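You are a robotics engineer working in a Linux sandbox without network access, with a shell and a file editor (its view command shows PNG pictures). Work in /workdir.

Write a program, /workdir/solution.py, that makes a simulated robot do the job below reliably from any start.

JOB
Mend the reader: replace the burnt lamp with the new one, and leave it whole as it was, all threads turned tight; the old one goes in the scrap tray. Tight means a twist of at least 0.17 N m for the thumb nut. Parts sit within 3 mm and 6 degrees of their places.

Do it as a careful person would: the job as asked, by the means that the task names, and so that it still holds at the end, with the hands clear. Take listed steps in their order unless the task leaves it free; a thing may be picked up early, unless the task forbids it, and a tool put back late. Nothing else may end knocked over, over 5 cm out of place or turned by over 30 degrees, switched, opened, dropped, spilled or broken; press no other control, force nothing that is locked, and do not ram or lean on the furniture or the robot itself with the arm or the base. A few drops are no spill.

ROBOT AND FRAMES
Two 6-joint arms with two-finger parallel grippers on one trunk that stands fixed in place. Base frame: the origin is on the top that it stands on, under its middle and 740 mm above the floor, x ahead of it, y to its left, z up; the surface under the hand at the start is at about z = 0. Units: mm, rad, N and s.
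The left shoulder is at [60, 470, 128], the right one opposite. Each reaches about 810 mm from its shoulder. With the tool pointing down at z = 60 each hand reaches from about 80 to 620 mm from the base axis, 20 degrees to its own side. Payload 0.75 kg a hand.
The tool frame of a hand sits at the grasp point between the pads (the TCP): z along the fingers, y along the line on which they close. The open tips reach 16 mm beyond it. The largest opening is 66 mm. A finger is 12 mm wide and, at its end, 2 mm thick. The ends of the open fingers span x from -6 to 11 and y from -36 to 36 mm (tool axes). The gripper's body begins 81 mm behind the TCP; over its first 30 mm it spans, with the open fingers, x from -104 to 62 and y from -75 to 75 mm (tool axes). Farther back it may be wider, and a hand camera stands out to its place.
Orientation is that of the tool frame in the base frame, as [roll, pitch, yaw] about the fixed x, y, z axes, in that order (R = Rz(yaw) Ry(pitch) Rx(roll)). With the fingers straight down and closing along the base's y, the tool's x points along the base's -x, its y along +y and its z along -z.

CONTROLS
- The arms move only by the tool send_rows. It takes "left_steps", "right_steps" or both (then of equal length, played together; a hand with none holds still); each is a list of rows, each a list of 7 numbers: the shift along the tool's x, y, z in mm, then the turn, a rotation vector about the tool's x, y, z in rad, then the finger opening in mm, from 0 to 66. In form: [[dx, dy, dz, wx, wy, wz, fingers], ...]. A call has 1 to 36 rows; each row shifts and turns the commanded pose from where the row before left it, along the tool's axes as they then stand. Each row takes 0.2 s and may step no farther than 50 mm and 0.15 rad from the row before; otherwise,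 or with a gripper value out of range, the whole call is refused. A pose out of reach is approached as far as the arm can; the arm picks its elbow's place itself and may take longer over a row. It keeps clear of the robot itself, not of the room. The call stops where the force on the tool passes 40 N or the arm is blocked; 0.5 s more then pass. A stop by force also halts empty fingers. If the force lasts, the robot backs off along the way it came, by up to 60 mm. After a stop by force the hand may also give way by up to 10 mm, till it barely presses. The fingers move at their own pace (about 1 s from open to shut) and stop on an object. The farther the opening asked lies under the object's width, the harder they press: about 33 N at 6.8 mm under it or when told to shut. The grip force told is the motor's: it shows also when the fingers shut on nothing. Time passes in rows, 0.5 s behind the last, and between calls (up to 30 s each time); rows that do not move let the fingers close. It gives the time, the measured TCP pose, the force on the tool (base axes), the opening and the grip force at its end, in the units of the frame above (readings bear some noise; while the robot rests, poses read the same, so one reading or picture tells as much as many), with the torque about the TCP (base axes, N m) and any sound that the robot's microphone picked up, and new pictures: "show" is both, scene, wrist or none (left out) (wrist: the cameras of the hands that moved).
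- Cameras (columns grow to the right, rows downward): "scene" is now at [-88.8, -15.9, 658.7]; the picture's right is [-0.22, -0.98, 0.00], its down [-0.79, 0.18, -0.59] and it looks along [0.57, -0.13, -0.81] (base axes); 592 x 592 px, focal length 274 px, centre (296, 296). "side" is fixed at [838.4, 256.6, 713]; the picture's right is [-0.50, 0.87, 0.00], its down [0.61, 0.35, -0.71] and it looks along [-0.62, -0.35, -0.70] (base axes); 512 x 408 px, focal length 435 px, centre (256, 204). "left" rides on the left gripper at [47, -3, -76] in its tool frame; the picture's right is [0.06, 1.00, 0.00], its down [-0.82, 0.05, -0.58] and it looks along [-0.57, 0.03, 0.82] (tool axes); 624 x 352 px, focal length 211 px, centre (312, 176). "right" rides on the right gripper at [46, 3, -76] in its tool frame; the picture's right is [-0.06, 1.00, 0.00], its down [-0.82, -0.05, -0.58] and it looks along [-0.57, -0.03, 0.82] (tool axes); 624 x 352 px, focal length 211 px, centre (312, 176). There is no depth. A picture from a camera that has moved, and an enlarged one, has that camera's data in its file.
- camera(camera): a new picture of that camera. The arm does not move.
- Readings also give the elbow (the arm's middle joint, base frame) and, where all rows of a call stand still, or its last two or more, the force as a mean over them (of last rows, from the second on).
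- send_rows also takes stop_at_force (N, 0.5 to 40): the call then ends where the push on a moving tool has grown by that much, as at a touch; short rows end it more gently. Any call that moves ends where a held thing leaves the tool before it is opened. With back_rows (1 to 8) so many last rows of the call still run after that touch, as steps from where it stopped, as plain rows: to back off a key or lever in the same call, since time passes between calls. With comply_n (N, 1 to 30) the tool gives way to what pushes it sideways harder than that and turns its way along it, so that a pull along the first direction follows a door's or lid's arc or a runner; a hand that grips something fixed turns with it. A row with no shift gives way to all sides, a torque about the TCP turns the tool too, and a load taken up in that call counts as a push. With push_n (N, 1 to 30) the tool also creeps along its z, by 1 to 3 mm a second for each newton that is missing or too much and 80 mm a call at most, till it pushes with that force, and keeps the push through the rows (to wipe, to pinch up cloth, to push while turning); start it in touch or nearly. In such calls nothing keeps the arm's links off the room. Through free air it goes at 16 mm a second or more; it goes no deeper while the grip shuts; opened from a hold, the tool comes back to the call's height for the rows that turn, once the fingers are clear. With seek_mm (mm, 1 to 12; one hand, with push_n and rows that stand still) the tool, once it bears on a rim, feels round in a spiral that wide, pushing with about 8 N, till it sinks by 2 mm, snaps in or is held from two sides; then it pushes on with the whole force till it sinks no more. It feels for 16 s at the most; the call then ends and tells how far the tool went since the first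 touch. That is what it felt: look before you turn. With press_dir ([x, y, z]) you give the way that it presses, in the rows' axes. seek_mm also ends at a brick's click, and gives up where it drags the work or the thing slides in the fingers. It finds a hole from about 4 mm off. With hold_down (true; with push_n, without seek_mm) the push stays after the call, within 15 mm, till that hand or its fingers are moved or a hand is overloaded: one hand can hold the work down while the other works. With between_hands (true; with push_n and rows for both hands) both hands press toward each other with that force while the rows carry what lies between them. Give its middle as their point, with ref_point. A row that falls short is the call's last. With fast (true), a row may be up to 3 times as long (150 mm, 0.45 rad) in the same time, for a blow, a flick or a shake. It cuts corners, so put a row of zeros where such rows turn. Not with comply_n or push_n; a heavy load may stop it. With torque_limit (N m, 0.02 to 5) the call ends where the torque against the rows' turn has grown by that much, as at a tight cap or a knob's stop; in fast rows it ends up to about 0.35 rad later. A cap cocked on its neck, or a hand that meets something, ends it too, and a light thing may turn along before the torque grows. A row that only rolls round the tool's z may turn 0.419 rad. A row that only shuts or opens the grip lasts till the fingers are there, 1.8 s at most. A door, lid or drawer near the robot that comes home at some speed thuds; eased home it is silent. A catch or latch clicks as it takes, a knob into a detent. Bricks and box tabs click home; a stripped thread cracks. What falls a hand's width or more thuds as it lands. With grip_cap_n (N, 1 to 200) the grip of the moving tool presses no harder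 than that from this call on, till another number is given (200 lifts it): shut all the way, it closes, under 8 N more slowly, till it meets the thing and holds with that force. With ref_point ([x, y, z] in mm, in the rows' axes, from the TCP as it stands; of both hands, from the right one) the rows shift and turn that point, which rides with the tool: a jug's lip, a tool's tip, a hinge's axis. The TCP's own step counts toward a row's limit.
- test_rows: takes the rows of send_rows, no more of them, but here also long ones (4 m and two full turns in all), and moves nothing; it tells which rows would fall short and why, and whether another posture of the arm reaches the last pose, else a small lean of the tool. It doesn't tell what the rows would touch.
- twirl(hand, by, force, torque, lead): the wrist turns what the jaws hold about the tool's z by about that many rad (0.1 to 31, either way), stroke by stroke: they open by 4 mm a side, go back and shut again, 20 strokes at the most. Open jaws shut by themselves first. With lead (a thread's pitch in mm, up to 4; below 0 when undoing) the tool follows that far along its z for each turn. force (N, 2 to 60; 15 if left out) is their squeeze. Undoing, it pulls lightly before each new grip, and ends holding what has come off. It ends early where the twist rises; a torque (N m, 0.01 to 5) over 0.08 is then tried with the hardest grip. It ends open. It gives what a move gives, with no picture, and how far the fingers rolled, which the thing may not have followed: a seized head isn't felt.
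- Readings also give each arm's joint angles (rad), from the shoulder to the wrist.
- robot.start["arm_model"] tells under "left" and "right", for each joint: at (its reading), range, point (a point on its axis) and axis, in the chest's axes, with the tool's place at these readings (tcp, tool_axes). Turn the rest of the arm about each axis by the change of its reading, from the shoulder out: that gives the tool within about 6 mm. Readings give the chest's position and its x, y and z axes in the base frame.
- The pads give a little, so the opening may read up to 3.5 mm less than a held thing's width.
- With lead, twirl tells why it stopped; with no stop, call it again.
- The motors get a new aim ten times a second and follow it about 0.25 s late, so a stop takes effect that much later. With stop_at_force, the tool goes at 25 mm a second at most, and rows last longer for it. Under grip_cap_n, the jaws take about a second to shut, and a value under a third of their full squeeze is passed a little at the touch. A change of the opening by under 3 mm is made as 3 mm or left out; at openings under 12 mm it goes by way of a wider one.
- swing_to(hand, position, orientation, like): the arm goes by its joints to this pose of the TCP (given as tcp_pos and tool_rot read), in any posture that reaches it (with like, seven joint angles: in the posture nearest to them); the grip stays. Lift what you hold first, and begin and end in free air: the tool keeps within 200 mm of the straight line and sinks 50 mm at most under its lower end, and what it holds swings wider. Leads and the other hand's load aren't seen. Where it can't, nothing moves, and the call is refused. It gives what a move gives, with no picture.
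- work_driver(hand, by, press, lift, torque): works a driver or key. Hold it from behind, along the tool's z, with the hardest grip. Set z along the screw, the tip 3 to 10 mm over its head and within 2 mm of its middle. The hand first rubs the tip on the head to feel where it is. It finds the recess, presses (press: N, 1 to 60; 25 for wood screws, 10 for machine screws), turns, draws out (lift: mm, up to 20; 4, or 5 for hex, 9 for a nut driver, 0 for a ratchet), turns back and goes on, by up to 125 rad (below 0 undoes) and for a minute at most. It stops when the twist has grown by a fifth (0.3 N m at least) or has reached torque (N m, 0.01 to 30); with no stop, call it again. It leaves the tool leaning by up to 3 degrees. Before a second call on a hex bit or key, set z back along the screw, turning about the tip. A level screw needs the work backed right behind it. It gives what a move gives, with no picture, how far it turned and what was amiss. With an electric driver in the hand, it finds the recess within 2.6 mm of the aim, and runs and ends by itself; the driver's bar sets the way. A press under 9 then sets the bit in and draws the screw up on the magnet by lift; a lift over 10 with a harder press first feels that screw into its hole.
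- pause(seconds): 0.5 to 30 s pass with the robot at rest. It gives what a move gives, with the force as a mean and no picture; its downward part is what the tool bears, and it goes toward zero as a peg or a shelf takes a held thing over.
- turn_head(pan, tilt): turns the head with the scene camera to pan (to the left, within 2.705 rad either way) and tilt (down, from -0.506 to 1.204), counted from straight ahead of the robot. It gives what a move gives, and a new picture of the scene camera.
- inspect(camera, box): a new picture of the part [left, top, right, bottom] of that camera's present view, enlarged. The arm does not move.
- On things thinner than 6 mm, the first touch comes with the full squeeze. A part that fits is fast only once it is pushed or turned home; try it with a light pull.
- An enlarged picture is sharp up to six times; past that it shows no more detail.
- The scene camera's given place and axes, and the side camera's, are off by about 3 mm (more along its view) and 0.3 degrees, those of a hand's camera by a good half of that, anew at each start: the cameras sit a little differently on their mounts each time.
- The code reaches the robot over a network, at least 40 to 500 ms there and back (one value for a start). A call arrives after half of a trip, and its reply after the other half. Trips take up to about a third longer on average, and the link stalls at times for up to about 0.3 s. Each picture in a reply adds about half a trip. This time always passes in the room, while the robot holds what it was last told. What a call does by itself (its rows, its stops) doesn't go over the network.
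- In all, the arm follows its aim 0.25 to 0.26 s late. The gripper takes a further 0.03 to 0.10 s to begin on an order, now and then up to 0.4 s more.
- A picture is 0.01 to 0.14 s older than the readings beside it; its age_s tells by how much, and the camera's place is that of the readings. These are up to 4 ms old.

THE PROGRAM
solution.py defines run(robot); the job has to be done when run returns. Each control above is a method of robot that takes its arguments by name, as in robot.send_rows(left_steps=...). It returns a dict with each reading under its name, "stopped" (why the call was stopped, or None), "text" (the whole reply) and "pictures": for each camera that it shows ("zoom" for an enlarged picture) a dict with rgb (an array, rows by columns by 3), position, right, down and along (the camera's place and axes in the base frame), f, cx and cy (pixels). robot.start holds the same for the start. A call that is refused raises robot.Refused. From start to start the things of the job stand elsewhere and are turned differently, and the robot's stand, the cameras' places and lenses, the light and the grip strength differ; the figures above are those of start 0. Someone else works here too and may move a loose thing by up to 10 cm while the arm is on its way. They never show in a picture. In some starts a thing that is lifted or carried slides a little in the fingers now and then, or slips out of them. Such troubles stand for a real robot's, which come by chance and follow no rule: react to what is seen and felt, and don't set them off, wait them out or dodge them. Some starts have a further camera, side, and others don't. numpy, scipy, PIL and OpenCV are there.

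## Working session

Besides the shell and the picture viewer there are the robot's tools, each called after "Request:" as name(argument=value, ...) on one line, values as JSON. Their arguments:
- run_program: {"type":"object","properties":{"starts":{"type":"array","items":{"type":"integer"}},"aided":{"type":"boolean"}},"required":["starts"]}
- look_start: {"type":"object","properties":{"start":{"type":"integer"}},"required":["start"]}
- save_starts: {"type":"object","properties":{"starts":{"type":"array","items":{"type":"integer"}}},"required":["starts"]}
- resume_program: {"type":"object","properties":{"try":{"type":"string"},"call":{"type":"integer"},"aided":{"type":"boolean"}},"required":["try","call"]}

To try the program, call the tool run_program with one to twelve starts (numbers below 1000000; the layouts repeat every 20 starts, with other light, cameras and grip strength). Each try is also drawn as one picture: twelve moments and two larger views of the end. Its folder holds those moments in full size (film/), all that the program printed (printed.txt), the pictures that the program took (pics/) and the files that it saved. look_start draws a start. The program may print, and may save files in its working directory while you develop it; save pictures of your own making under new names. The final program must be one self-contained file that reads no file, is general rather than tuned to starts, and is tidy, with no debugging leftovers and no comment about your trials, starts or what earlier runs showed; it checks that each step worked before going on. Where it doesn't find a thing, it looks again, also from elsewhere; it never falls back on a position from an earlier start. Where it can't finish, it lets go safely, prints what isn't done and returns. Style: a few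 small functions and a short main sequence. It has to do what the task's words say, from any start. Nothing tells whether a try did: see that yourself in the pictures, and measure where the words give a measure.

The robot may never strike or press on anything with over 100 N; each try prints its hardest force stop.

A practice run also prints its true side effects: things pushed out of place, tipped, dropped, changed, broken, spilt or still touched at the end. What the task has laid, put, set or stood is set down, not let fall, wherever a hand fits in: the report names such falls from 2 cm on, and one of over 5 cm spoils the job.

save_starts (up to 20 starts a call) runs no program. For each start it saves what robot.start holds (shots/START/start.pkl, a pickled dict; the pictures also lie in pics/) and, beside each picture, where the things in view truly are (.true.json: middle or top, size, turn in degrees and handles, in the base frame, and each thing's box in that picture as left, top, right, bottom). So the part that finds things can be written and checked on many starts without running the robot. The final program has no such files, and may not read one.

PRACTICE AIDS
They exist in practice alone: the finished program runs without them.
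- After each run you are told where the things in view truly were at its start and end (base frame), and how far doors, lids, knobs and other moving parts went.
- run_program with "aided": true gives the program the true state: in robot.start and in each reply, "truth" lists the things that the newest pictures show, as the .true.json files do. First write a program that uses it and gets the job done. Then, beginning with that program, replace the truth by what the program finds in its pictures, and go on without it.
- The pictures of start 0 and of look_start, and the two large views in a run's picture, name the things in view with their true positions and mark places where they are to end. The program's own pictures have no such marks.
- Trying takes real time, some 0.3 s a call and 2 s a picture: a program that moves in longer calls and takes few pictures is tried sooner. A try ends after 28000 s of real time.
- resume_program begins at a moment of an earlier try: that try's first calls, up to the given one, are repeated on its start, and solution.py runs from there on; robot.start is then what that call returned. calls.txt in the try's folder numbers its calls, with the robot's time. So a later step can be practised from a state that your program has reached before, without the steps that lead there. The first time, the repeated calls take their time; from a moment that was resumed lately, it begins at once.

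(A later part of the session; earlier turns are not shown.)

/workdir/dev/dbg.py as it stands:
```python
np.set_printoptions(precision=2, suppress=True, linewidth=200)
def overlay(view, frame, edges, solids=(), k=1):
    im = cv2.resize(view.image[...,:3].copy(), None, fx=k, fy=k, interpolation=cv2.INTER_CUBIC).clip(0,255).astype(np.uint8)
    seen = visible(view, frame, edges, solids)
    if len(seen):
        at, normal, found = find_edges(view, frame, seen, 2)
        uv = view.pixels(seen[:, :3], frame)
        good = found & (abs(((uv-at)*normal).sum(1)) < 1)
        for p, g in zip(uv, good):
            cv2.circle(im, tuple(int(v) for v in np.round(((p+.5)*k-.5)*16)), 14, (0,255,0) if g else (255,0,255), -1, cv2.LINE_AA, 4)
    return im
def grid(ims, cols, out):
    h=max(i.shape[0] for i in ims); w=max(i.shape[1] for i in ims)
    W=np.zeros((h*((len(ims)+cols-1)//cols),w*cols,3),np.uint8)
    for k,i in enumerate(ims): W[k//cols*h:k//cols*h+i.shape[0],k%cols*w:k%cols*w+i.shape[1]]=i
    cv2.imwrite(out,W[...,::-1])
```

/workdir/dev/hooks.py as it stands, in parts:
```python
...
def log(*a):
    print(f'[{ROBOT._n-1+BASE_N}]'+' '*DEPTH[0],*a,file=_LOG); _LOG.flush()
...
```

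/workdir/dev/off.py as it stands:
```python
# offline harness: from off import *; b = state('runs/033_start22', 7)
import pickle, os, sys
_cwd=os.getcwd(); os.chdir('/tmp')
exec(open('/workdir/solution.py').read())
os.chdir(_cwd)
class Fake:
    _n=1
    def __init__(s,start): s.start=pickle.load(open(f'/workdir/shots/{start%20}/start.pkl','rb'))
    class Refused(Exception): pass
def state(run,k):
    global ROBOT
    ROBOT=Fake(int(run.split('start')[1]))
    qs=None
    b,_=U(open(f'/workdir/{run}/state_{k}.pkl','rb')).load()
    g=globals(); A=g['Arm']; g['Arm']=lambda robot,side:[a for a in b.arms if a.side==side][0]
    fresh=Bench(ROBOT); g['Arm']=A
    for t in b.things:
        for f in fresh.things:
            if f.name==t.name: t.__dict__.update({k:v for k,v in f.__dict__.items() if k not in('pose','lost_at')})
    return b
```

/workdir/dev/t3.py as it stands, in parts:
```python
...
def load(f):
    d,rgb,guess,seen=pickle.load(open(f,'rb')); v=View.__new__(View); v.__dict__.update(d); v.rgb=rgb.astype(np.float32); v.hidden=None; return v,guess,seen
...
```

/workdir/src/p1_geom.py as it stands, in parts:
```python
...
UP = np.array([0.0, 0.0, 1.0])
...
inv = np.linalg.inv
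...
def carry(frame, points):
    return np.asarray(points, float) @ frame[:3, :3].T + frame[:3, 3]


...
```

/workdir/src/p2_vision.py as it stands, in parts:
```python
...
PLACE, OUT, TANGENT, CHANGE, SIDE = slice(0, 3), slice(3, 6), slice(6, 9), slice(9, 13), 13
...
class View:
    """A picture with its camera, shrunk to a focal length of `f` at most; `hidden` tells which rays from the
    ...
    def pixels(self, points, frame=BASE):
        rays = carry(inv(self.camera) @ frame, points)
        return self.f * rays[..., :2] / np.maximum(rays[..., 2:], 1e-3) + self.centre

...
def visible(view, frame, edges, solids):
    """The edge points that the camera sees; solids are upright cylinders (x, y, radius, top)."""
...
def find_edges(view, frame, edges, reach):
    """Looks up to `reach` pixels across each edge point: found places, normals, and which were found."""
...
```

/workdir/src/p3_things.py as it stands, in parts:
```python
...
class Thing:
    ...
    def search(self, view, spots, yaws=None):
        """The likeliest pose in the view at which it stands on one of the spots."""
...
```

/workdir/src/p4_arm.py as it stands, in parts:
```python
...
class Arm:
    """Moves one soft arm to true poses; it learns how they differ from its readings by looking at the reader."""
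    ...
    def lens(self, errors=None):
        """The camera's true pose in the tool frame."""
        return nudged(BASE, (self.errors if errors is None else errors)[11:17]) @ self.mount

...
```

View /tmp/a.png

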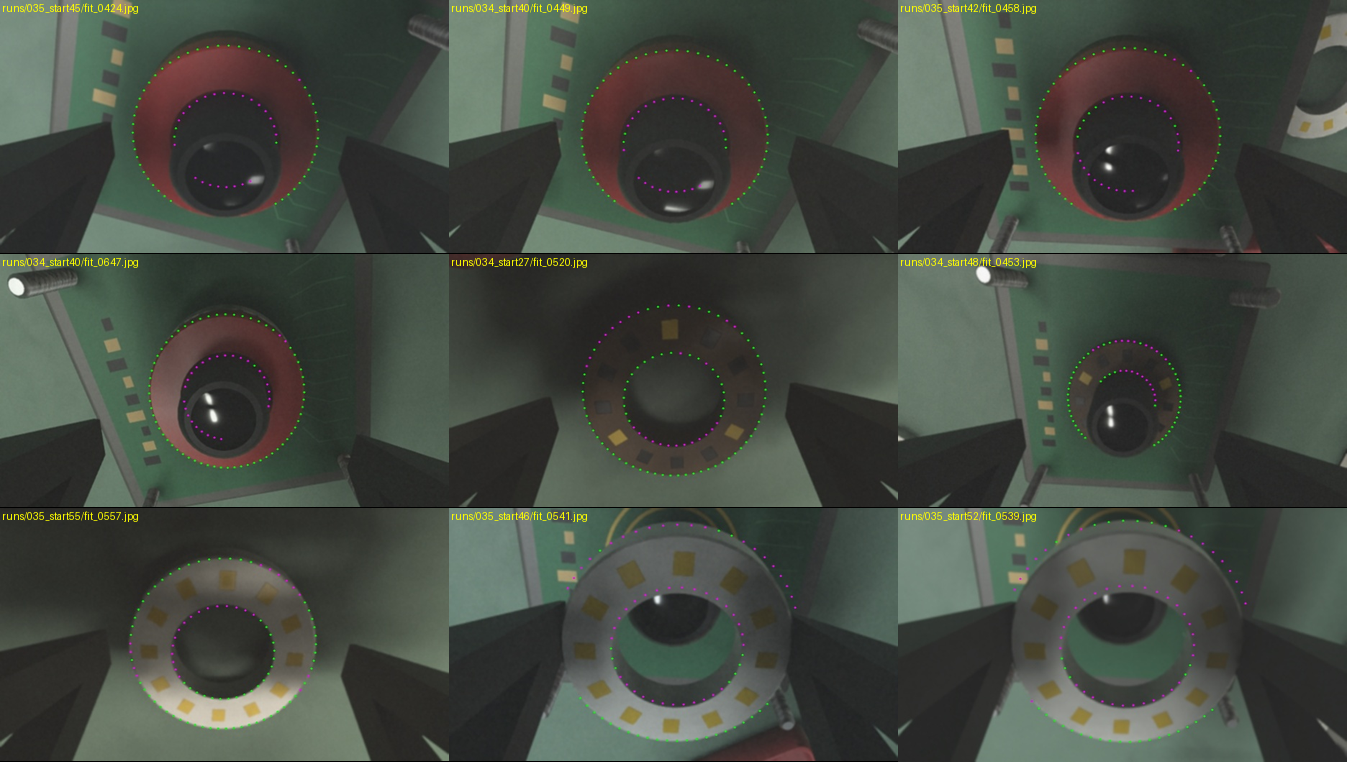

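Request:
run_program(starts=[62,58], aided=true)

```text
start 62: the program ran to its end; ended at 964 s after 484 calls; force stops 0; side effects: none; picture: runs/037_start62/film.png
truly, at the start (base frame, mm): new lamp middle [373.0, 7.0, 6.0], turned 53.0 degrees; reader cover middle [280.0, 0.0, 81.0], turned -90.0 degrees; thumb nut middle [233.0, 47.0, 95.0], turned -90.0 degrees; thumb nut middle [327.0, 47.0, 95.0], turned -90.0 degrees; thumb nut middle [233.0, -47.0, 95.0], turned -90.0 degrees; thumb nut middle [327.0, -47.0, 95.0], turned -90.0 degrees; scrap top [378.0, -149.0, 4.0], turned 98.0 degrees; scrap tray middle [378.0, -149.0, 15.0], turned 98.0 degrees; leaflet middle [559.0, 0.0, 133.0], turned -90.0 degrees
truly, at the end (base frame, mm): new lamp middle [373.0, 7.0, 6.0], turned 53.0 degrees; diffuser ring middle [244.0, -245.0, 6.0], turned -135.0 degrees; reader cover middle [94.0, -235.0, 23.0], turned -75.0 degrees; thumb nut middle [276.0, 170.0, 8.0], turned 93.0 degrees; thumb nut middle [215.0, 172.0, 8.0], turned 81.0 degrees; thumb nut middle [214.0, -175.0, 8.0], turned 54.0 degrees; thumb nut middle [274.0, -177.0, 8.0], turned 44.0 degrees; burnt lamp middle [280.0, 0.0, 64.0], turned -90.0 degrees; scrap top [378.0, -149.0, 4.0], turned 98.0 degrees; scrap tray middle [378.0, -149.0, 15.0], turned 98.0 degrees; leaflet middle [559.0, 0.0, 133.0], turned -90.0 degrees

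start 58: the program ran to its end; ended at 890 s after 447 calls; force stops 0; side effects: none; picture: runs/037_start58/film.png
truly, at the start (base frame, mm): new lamp middle [65.0, -222.0, 6.0], turned -19.0 degrees; reader cover middle [230.0, 50.0, 81.0], turned -90.0 degrees; thumb nut middle [183.0, 97.0, 95.0], turned -90.0 degrees; thumb nut middle [277.0, 97.0, 95.0], turned -90.0 degrees; thumb nut middle [183.0, 3.0, 95.0], turned -90.0 degrees; thumb nut middle [277.0, 3.0, 95.0], turned -90.0 degrees; scrap top [289.0, -100.0, 4.0], turned 90.0 degrees; leaflet middle [498.0, 64.0, 133.0], turned -93.0 degrees; scrap tray middle [289.0, -100.0, 15.0], turned 90.0 degrees
truly, at the end (base frame, mm): new lamp middle [65.0, -222.0, 6.0], turned -19.0 degrees; diffuser ring middle [413.0, 393.0, 6.0], turned -9.0 degrees; reader cover middle [272.0, 354.0, 23.0], turned -45.0 degrees; thumb nut middle [230.0, 225.0, 8.0], turned 102.0 degrees; thumb nut middle [161.0, 225.0, 8.0], turned 48.0 degrees; thumb nut middle [99.0, 207.0, 8.0], turned 73.0 degrees; thumb nut middle [290.0, 224.0, 8.0], turned 78.0 degrees; burnt lamp middle [230.0, 50.0, 64.0], turned -90.0 degrees; scrap top [289.0, -100.0, 4.0], turned 90.0 degrees; leaflet middle [498.0, 64.0, 133.0], turned -93.0 degrees; scrap tray middle [289.0, -100.0, 15.0], turned 90.0 degrees
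```

```bash
cd /workdir && cat > dev/ringset.py <<'EOF'
from off import *
import re,glob,types
def cases(pattern,names):
    for f in sorted(glob.glob(pattern+'/log.txt')):
        run=os.path.dirname(f); b=state(run,1); L=open(f).read().split('\n')
        TR={int(m[1]):(m[2],float(m[3])) for m in (re.match(r'\[(\d+)\] t=\S+ (\w+) .* w (\S+) ',l) for l in open(run+'/trace.txt'))}
        for a,c in zip(L,L[1:]):
            m=re.match(r'\[(\d+)\]\s+fit share (\S+)',a); n=re.search(r'(look|load) ([a-z ]+?) ?\d? [\[\d]',c)
            if not(m and n and n[2] in names): continue
            k=int(m[1]); side,w=TR[max(j for j in TR if j<k)]
            d,img,guess,res=pickle.load(open(f'{run}/fit_{k:04d}.pkl','rb'))
            v=View.__new__(View); v.__dict__.update(d); v.image=img.astype(np.float32)
            arm=b.arms[side=='right']; lens=arm.lens()
            fake=types.SimpleNamespace(lens=lambda lens=lens:lens,width=w)
            v.hidden=types.MethodType(Arm.behind_fingers,fake)
            t=re.search(r'TRUE \[(.*?)\] yaw (\S+)',c)
            yield types.SimpleNamespace(run=run[5:],k=k,kind=n[1],name=n[2],view=v,guess=guess,res=res,share=float(m[2]),b=b,arm=arm,true=np.array(t[1].split(','),float) if t else None)
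EOF
cat > /tmp/t.py <<'EOF'
from ringset import *
import collections
D=collections.defaultdict(list)
for c in cases('runs/035*',('diffuser','new lamp','burnt lamp')):
    if c.share<0.8: continue
    th={t.name:t for t in c.b.things}[c.name]; v=c.view
    where='hand' if c.kind=='load' else 'reader' if c.res[2,3]>30 else 'table'
    for nm,e in (('out',th.edges[:64]),('in',th.edges[64:])):
        for side in (1,-1):
            e2=e.copy(); e2[:,SIDE]=side
            sol=[(*carry(inv(c.res),c.b.reader.position+104*UP)[:2],14.6,104-c.res[2,3])] if where=='reader' else []
            s=visible(v,c.res,e2,sol)
            if len(s)<4: continue
            at,nr,found=find_edges(v,c.res,s,4); uv=v.pixels(s[:,:3],c.res)
            sc=((v.pixels(s[:,:3]+s[:,OUT],c.res)-uv)*nr).sum(1)
            off=((at-uv)*nr).sum(1)/sc
            if found.sum()>2: D[c.name,where,nm,side].append((np.median(off[found]),found.mean()))
for k,v in sorted(D.items()): v=np.array(v); print(k,len(v),np.median(v,0),v.std(0))
EOF
PYTHONPATH=dev:$PYTHONPATH python3 /tmp/t.py; grep -B1 "look diff" runs/037_start62/log.txt | cut -c1-160
```

```text
('burnt lamp', 'reader', 'in', -1) 5 [0.17 0.55] [0.25 0.12]
('burnt lamp', 'reader', 'in', 1) 11 [-0.02  0.82] [0.04 0.17]
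('burnt lamp', 'reader', 'out', -1) 11 [-0.  1.] [0.01 0.  ]
('burnt lamp', 'reader', 'out', 1) 11 [0.04 1.  ] [0.16 0.02]
('burnt lamp', 'table', 'in', -1) 44 [0.28 1.  ] [0.08 0.01]
('burnt lamp', 'table', 'in', 1) 44 [0.01 1.  ] [0.12 0.  ]
('burnt lamp', 'table', 'out', -1) 44 [-0.03  1.  ] [0.01 0.  ]
('burnt lamp', 'table', 'out', 1) 44 [-0.  1.] [0.39 0.04]
('diffuser', 'hand', 'in', -1) 11 [-0.07  0.95] [0.06 0.21]
('diffuser', 'hand', 'in', 1) 11 [0.19 1.  ] [0.06 0.  ]
('diffuser', 'hand', 'out', -1) 11 [0.04 1.  ] [0.02 0.01]
('diffuser', 'hand', 'out', 1) 11 [-0.04  0.94] [0.06 0.05]
('diffuser', 'reader', 'in', -1) 1 [0.14 0.25] [0. 0.]
('diffuser', 'reader', 'in', 1) 14 [0.94 0.85] [0.21 0.28]
('diffuser', 'reader', 'out', -1) 16 [-0.  1.] [0.01 0.  ]
('diffuser', 'reader', 'out', 1) 16 [0. 1.] [0.02 0.  ]
('diffuser', 'table', 'in', -1) 36 [-0.03  1.  ] [0.04 0.05]
('diffuser', 'table', 'in', 1) 36 [0.12 1.  ] [0.03 0.  ]
('diffuser', 'table', 'out', -1) 36 [0.02 1.  ] [0.02 0.  ]
('diffuser', 'table', 'out', 1) 36 [-0.04  1.  ] [0.15 0.  ]
('new lamp', 'hand', 'in', -1) 1 [0.18 1.  ] [0. 0.]
('new lamp', 'hand', 'in', 1) 1 [0.03 0.92] [0. 0.]
('new lamp', 'hand', 'out', -1) 1 [-0.11  0.87] [0. 0.]
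('new lamp', 'hand', 'out', 1) 1 [0. 1.] [0. 0.]
('new lamp', 'reader', 'in', -1) 2 [0.26 0.43] [0.   0.07]
('new lamp', 'reader', 'in', 1) 14 [-0.01  1.  ] [0.02 0.  ]
('new lamp', 'reader', 'out', -1) 15 [-0.01  1.  ] [0.01 0.  ]
('new lamp', 'reader', 'out', 1) 15 [0.01 1.  ] [0.01 0.01]
('new lamp', 'table', 'in', -1) 27 [0.21 1.  ] [0.08 0.  ]
('new lamp', 'table', 'in', 1) 27 [-0.02  1.  ] [0.07 0.  ]
('new lamp', 'table', 'out', -1) 27 [-0.04  1.  ] [0.02 0.  ]
('new lamp', 'table', 'out', 1) 27 [0.02 1.  ] [0.16 0.  ]
[461]    fit share 0.75 score 0.83 [285.   -3.1  70.2] yaw 0.3 tilt [ 0.2 -0.2] pic 461
[461]   look diffuser [285.   -3.1  70.2] yaw 0.3 tilt [0. 0.] TRUE [280.0, 0.0, 76.0] yaw -90.0 tilt 0 est-true [ 5.  -3.1  0.2]
--
[463]    fit share 0.77 score 0.74 [285.1  -3.1  70.4] yaw 0.3 tilt [-0.1  0.2] pic 463
[463]   look diffuser [285.1  -3.1  70.4] yaw 0.3 tilt [0. 0.] TRUE [280.0, 0.0, 76.0] yaw -90.0 tilt 0 est-true [ 5.1 -3.1  0.4]
--
[484]   fit share 1.00 score 0.99 [ 250.1 -248.6   -0.3] yaw -44.8 tilt [-0.  0.] pic 484
[484]  look diffuser [ 250.1 -248.6   -0.3] yaw -44.8 tilt [0. 0.] TRUE [244.0, -245.0, 6.0] yaw -135.0 tilt 0 est-true [ 6.1 -3.6 -0.3]
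```

```bash
cd /workdir && ls && ls src dev && cat build.sh && wc -l src/* && cat src/p1*.py src/p2*.py
```

```text
__pycache__
best_036.py
build.sh
dev
log.txt
mont.py
pics
runs
shots
solution.py
src
src_033
start0
dev:
dbg.py
ed.py
hooks.py
off.py
old
plot.py
r.py
r7.py
ringset.py
s1.py
t1.py
t2.py
t3.py

src:
p1_geom.py
p2_vision.py
p3_things.py
p4_arm.py
p5_bench.py
p6_job.py
#!/bin/bash
# usage: build.sh [dev files...]
cd /workdir; cat src/p*.py > solution.py
if [ $# -gt 0 ]; then cat dev/dbg.py dev/hooks.py "$@" >> solution.py; fi
python3 -m py_compile solution.py
   94 src/p1_geom.py
  151 src/p2_vision.py
  141 src/p3_things.py
  306 src/p4_arm.py
  322 src/p5_bench.py
  179 src/p6_job.py
 1193 total
"""Mends the reader: nuts, cover and diffuser come off, the lamp is changed, and all goes back on.

The things are found by fitting their outlines to pictures. Each arm first looks at the reader from
several sides to learn how its true pose differs from its readings. Units: mm, rad, N.
"""
import contextlib
import itertools

import cv2
import numpy as np
from scipy.optimize import least_squares
from scipy.spatial.transform import Rotation


class Failed(Exception):
    """A step that went wrong."""


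# ---------------------------------------------------------------- poses

UP = np.array([0.0, 0.0, 1.0])
BASE = np.eye(4)
inv = np.linalg.inv


def pose(position=(0, 0, 0), turn=(0, 0, 0)):
    """A 4 x 4 pose from a position and a rotation vector or matrix."""
    result = np.eye(4)
    result[:3, :3] = turn if np.ndim(turn) == 2 else Rotation.from_rotvec(turn).as_matrix()
    result[:3, 3] = position
    return result


def upright(position=(0, 0, 0), yaw=0.0):
    return pose(position, yaw * UP)


def hand_at(position, yaw=0.0, lean=0.0):
    """The pose of a tool that points down, or leans about the line on which it closes."""
    return upright(position, yaw) @ pose(turn=(0, np.pi + lean, 0))


def six(frame):
    """Position and rotation vector of a pose."""
    return np.r_[frame[:3, 3], Rotation.from_matrix(frame[:3, :3]).as_rotvec()]


def nudged(frame, step):
    """The pose shifted and turned along its own axes."""
    return frame @ pose(step[:3], step[3:])


def raised(frame, height):
    return pose(height * UP) @ frame


def turned(frame, period=np.pi / 12):
    """The pose turned by all multiples of the period."""
    return [frame @ upright(yaw=yaw) for yaw in np.arange(0, 2 * np.pi - 1e-6, period)]


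def gap(a, b):
    """The shift and turn, in base axes, that take pose b to pose a."""
    return np.r_[a[:3, 3] - b[:3, 3], Rotation.from_matrix(a[:3, :3] @ b[:3, :3].T).as_rotvec()]


def carry(frame, points):
    return np.asarray(points, float) @ frame[:3, :3].T + frame[:3, 3]


def yaw_of(frame):
    return np.arctan2(-frame[0, 1], frame[1, 1])


def wrapped(angle, period=2 * np.pi):
    return (angle + period / 2) % period - period / 2


def norm(vectors):
    return np.linalg.norm(vectors, axis=-1)


def lattice(xs, ys, zs):
    return np.stack(np.meshgrid(xs, ys, zs, indexing="ij"), -1).reshape(-1, 3).astype(float)


def either_way(span, step):
    """Even steps from -span to span."""
    return np.arange(-(span // step), span // step + 1) * step


def slopes(function, at, step=1e-5):
    base = function(at)
    return np.array([function(at + step * axis) - base for axis in np.eye(len(at))]).T / step


# ---------------------------------------------------------------- fitting outlines to pictures
# An outline is a table of edge points: place, outward normal, tangent, outward change of colour, and the
# side it shows on (1: towards the camera, -1: away from it, 0: all round).

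PLACE, OUT, TANGENT, CHANGE, SIDE = slice(0, 3), slice(3, 6), slice(6, 9), slice(9, 13), 13
# Changes of colour, as weights on red, green, blue and the distance from grey.
LIGHTER, REDDER, GREENER, GAUDIER, ANY = np.array([[1 / 3, 1 / 3, 1 / 3, 0], [1, -1, 0, 0], [-1, 1.5, -0.5, 0],
                                                   [0, 0, 0, 1], [0, 0, 0, 0]])


def rim(radius, z, change, side=0, count=48):
    """The outline of a level circle."""
    angle = np.arange(count) * 2 * np.pi / count
    out = np.c_[np.cos(angle), np.sin(angle), np.zeros(count)]
    return np.c_[z * UP + radius * out, out, np.cross(UP, out), np.tile([*change, side], (count, 1))]


def line(start, end, out, change, side=0, count=24):
    """The outline of a straight edge."""
    tangent = np.subtract(end, start) / norm(np.subtract(end, start))
    return np.c_[np.linspace(start, end, count), np.tile([*out, *tangent, *change, side], (count, 1))]


def oblong(half, z, change, side=0, count=24):
    """The outline of a level rectangle, less its corners."""
    outs = np.array([[1, 0, 0], [0, 1, 0], [-1, 0, 0], [0, -1, 0]])
    return np.vstack([line(*((out + end * np.cross(UP, out)) * [*half, 0] + z * UP for end in (-0.88, 0.88)),
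                           out, change, side, count) for out in outs])


def placed(frame, edges):
    """The outline carried into another frame."""
    turn = frame[:3, :3].T
    return np.c_[carry(frame, edges[:, PLACE]), edges[:, OUT] @ turn, edges[:, TANGENT] @ turn, edges[:, CHANGE.start:]]


class View:
    """A picture with its camera, shrunk to a focal length of `f` at most; `hidden` tells which rays from the
    camera the fingers block."""

    def __init__(self, picture, hidden=None, f=np.inf):
        scale = min(1, f / picture["f"])
        rgb = cv2.resize(picture["rgb"].astype(np.float32), None, fx=scale, fy=scale, interpolation=cv2.INTER_AREA)
        rgb, self.size = cv2.GaussianBlur(rgb, (0, 0), 0.7), np.array(rgb.shape[1::-1])
        self.image = np.dstack([rgb, abs(rgb @ GREENER[:3])]).astype(np.float32)
        self.f, self.centre = scale * picture["f"], scale * np.array([picture["cx"], picture["cy"]]) - 0.5
        axes = Rotation.from_matrix(np.c_[picture["right"], picture["down"], picture["along"]])
        self.given = self.camera = pose(picture["position"], axes.as_matrix())
        self.hidden = hidden

    def pixels(self, points, frame=BASE):
        rays = carry(inv(self.camera) @ frame, points)
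        return self.f * rays[..., :2] / np.maximum(rays[..., 2:], 1e-3) + self.centre

    def shows(self, pixels):
        inside = ((pixels > 2) & (pixels < self.size - 3)).all(-1)
        if self.hidden is None:
            return inside
        return inside & ~self.hidden(np.insert((pixels - self.centre) / self.f, 2, 1.0, axis=-1))

    def colours(self, pixels):
        return cv2.remap(self.image, pixels.astype(np.float32), None, cv2.INTER_LINEAR, borderMode=cv2.BORDER_REPLICATE)

    def box_round(self, points):
        """The part of the picture that holds the points, for an enlargement."""
        at = self.pixels(points)
        span = self.size * np.clip(((np.ptp(at, axis=0) + 24) / self.size).max(), 1 / 6, 1)
        corner = np.clip((at.min(0) + at.max(0) - span) / 2, 0, self.size - span)
        return [int(edge) for edge in (*corner, *(corner + span))]


def strength(step, edges):
    """How well steps of colour (sample, edge point, channel) match what each edge point expects."""
    either = np.hypot(step @ LIGHTER, 2 * step @ GREENER)
    return np.where(edges[:, CHANGE].any(-1), (step * edges[:, CHANGE]).sum(-1), either)


def on_show(view, points, edges):
    """Which edge points, at these places, lie on the side where they show."""
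    sight = view.camera[:3, 3] - points
    return (edges[:, SIDE] == 0) | ((sight * edges[:, OUT]).sum(-1) * edges[:, SIDE] > 0.02 * norm(sight))


def find(view, edges, spots, turns, blur):
    """Tries an outline at all spots and turns, to within `blur` mm. Gives the best pose and its score, up to 1."""
    best, best_score = BASE, -1.0
    for turn, some in itertools.product(turns, np.array_split(spots, len(spots) // 4000 + 1)):
        outline = placed(turn, edges)
        points = some[:, None] + outline[:, PLACE]
        inner, outer = (view.pixels(points + way * blur * outline[:, OUT]) for way in (-1, 1))
        facing = on_show(view, points, outline)
        counted = facing & view.shows(outer) & view.shows(inner)
        match = np.tanh(strength(view.colours(outer) - view.colours(inner), edges) / 20)
        scores = (match * counted).sum(1) / np.maximum(counted.sum(1), 0.6 * facing.sum(1) + 1)
        if scores.max() > best_score:
            best, best_score = pose(some[scores.argmax()]) @ turn, scores.max()
    return best, best_score


def visible(view, frame, edges, solids):
    """The edge points that the camera sees; solids are upright cylinders (x, y, radius, top)."""
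    there = placed(frame, edges)
    keep = on_show(view, there[:, PLACE], there) & view.shows(view.pixels(there[:, PLACE]))
    points = edges[:, PLACE]
    sight = carry(inv(frame), view.camera[:3, 3]) - points
    for x, y, radius, top in solids:
        reach = (top - points[:, 2]) / sight[:, 2]
        nearest = (([x, y] - points[:, :2]) * sight[:, :2]).sum(1) / norm(sight[:, :2]) ** 2
        passes = points[:, :2] + np.clip(nearest, 0, reach)[:, None] * sight[:, :2]
        own = abs(norm(points[:, :2] - [x, y]) - radius) < 0.5
        keep &= (reach < 0.005) | own | (norm(passes - [x, y]) > radius + 0.7)
    return edges[keep]


def find_edges(view, frame, edges, reach):
    """Looks up to `reach` pixels across each edge point: found places, normals, and which were found."""
    at = view.pixels(edges[:, PLACE], frame)
    along, outward = (view.pixels(edges[:, PLACE] + 0.1 * edges[:, way], frame) - at for way in (TANGENT, OUT))
    normal = np.c_[along[:, 1], -along[:, 0]] / norm(along)[:, None]
    normal *= np.sign((outward * normal).sum(1))[:, None]
    offsets = np.arange(-reach - 1, reach + 1.1, 0.5)
    colours = view.colours(at + offsets[:, None, None] * normal)
    power = strength(colours[2:] - colours[:-2], edges)
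    best = np.argmax(power[1:-1], axis=0) + 1
    a, b, c = (power[best + k, np.arange(len(best))] for k in (-1, 0, 1))
    offset = offsets[best + 1] + np.clip(0.25 * (a - c) / np.minimum(a - 2 * b + c, -1e-6), -1, 1)
    return at + offset[:, None] * normal, normal, (b >= a) & (b >= c) & (b > 2)


def fit_outline(view, guess, edges, solids, spread, reaches=(6, 4, 3, 2, 2)):
    """Fits a thing's pose to the picture; `spread` is the covariance of the guess along its own axes.
    Gives the pose, the information that the picture holds on it, and the share of edge points that match."""
    step, prior = np.zeros(6), inv(spread)
    for reach in reaches:
        seen = visible(view, nudged(guess, step), edges, solids)
        if len(seen) < 15:
            return guess, np.zeros((6, 6)), 0.0
        at, normal, found = find_edges(view, nudged(guess, step), seen, reach)

        def misses(s):
            return ((view.pixels(seen[:, PLACE], nudged(guess, s)) - at) * normal).sum(1)

        slope = slopes(misses, step)
        for _ in range(5):
            miss = misses(step)
            weight = found / (1 + (miss * 5 / reach) ** 2)
            information = slope.T @ (weight[:, None] * slope)
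            step = step - np.linalg.solve(information + prior, slope.T @ (weight * miss) + prior @ step)
    return nudged(guess, step), information, np.mean(found & (abs(miss) < 1))
```

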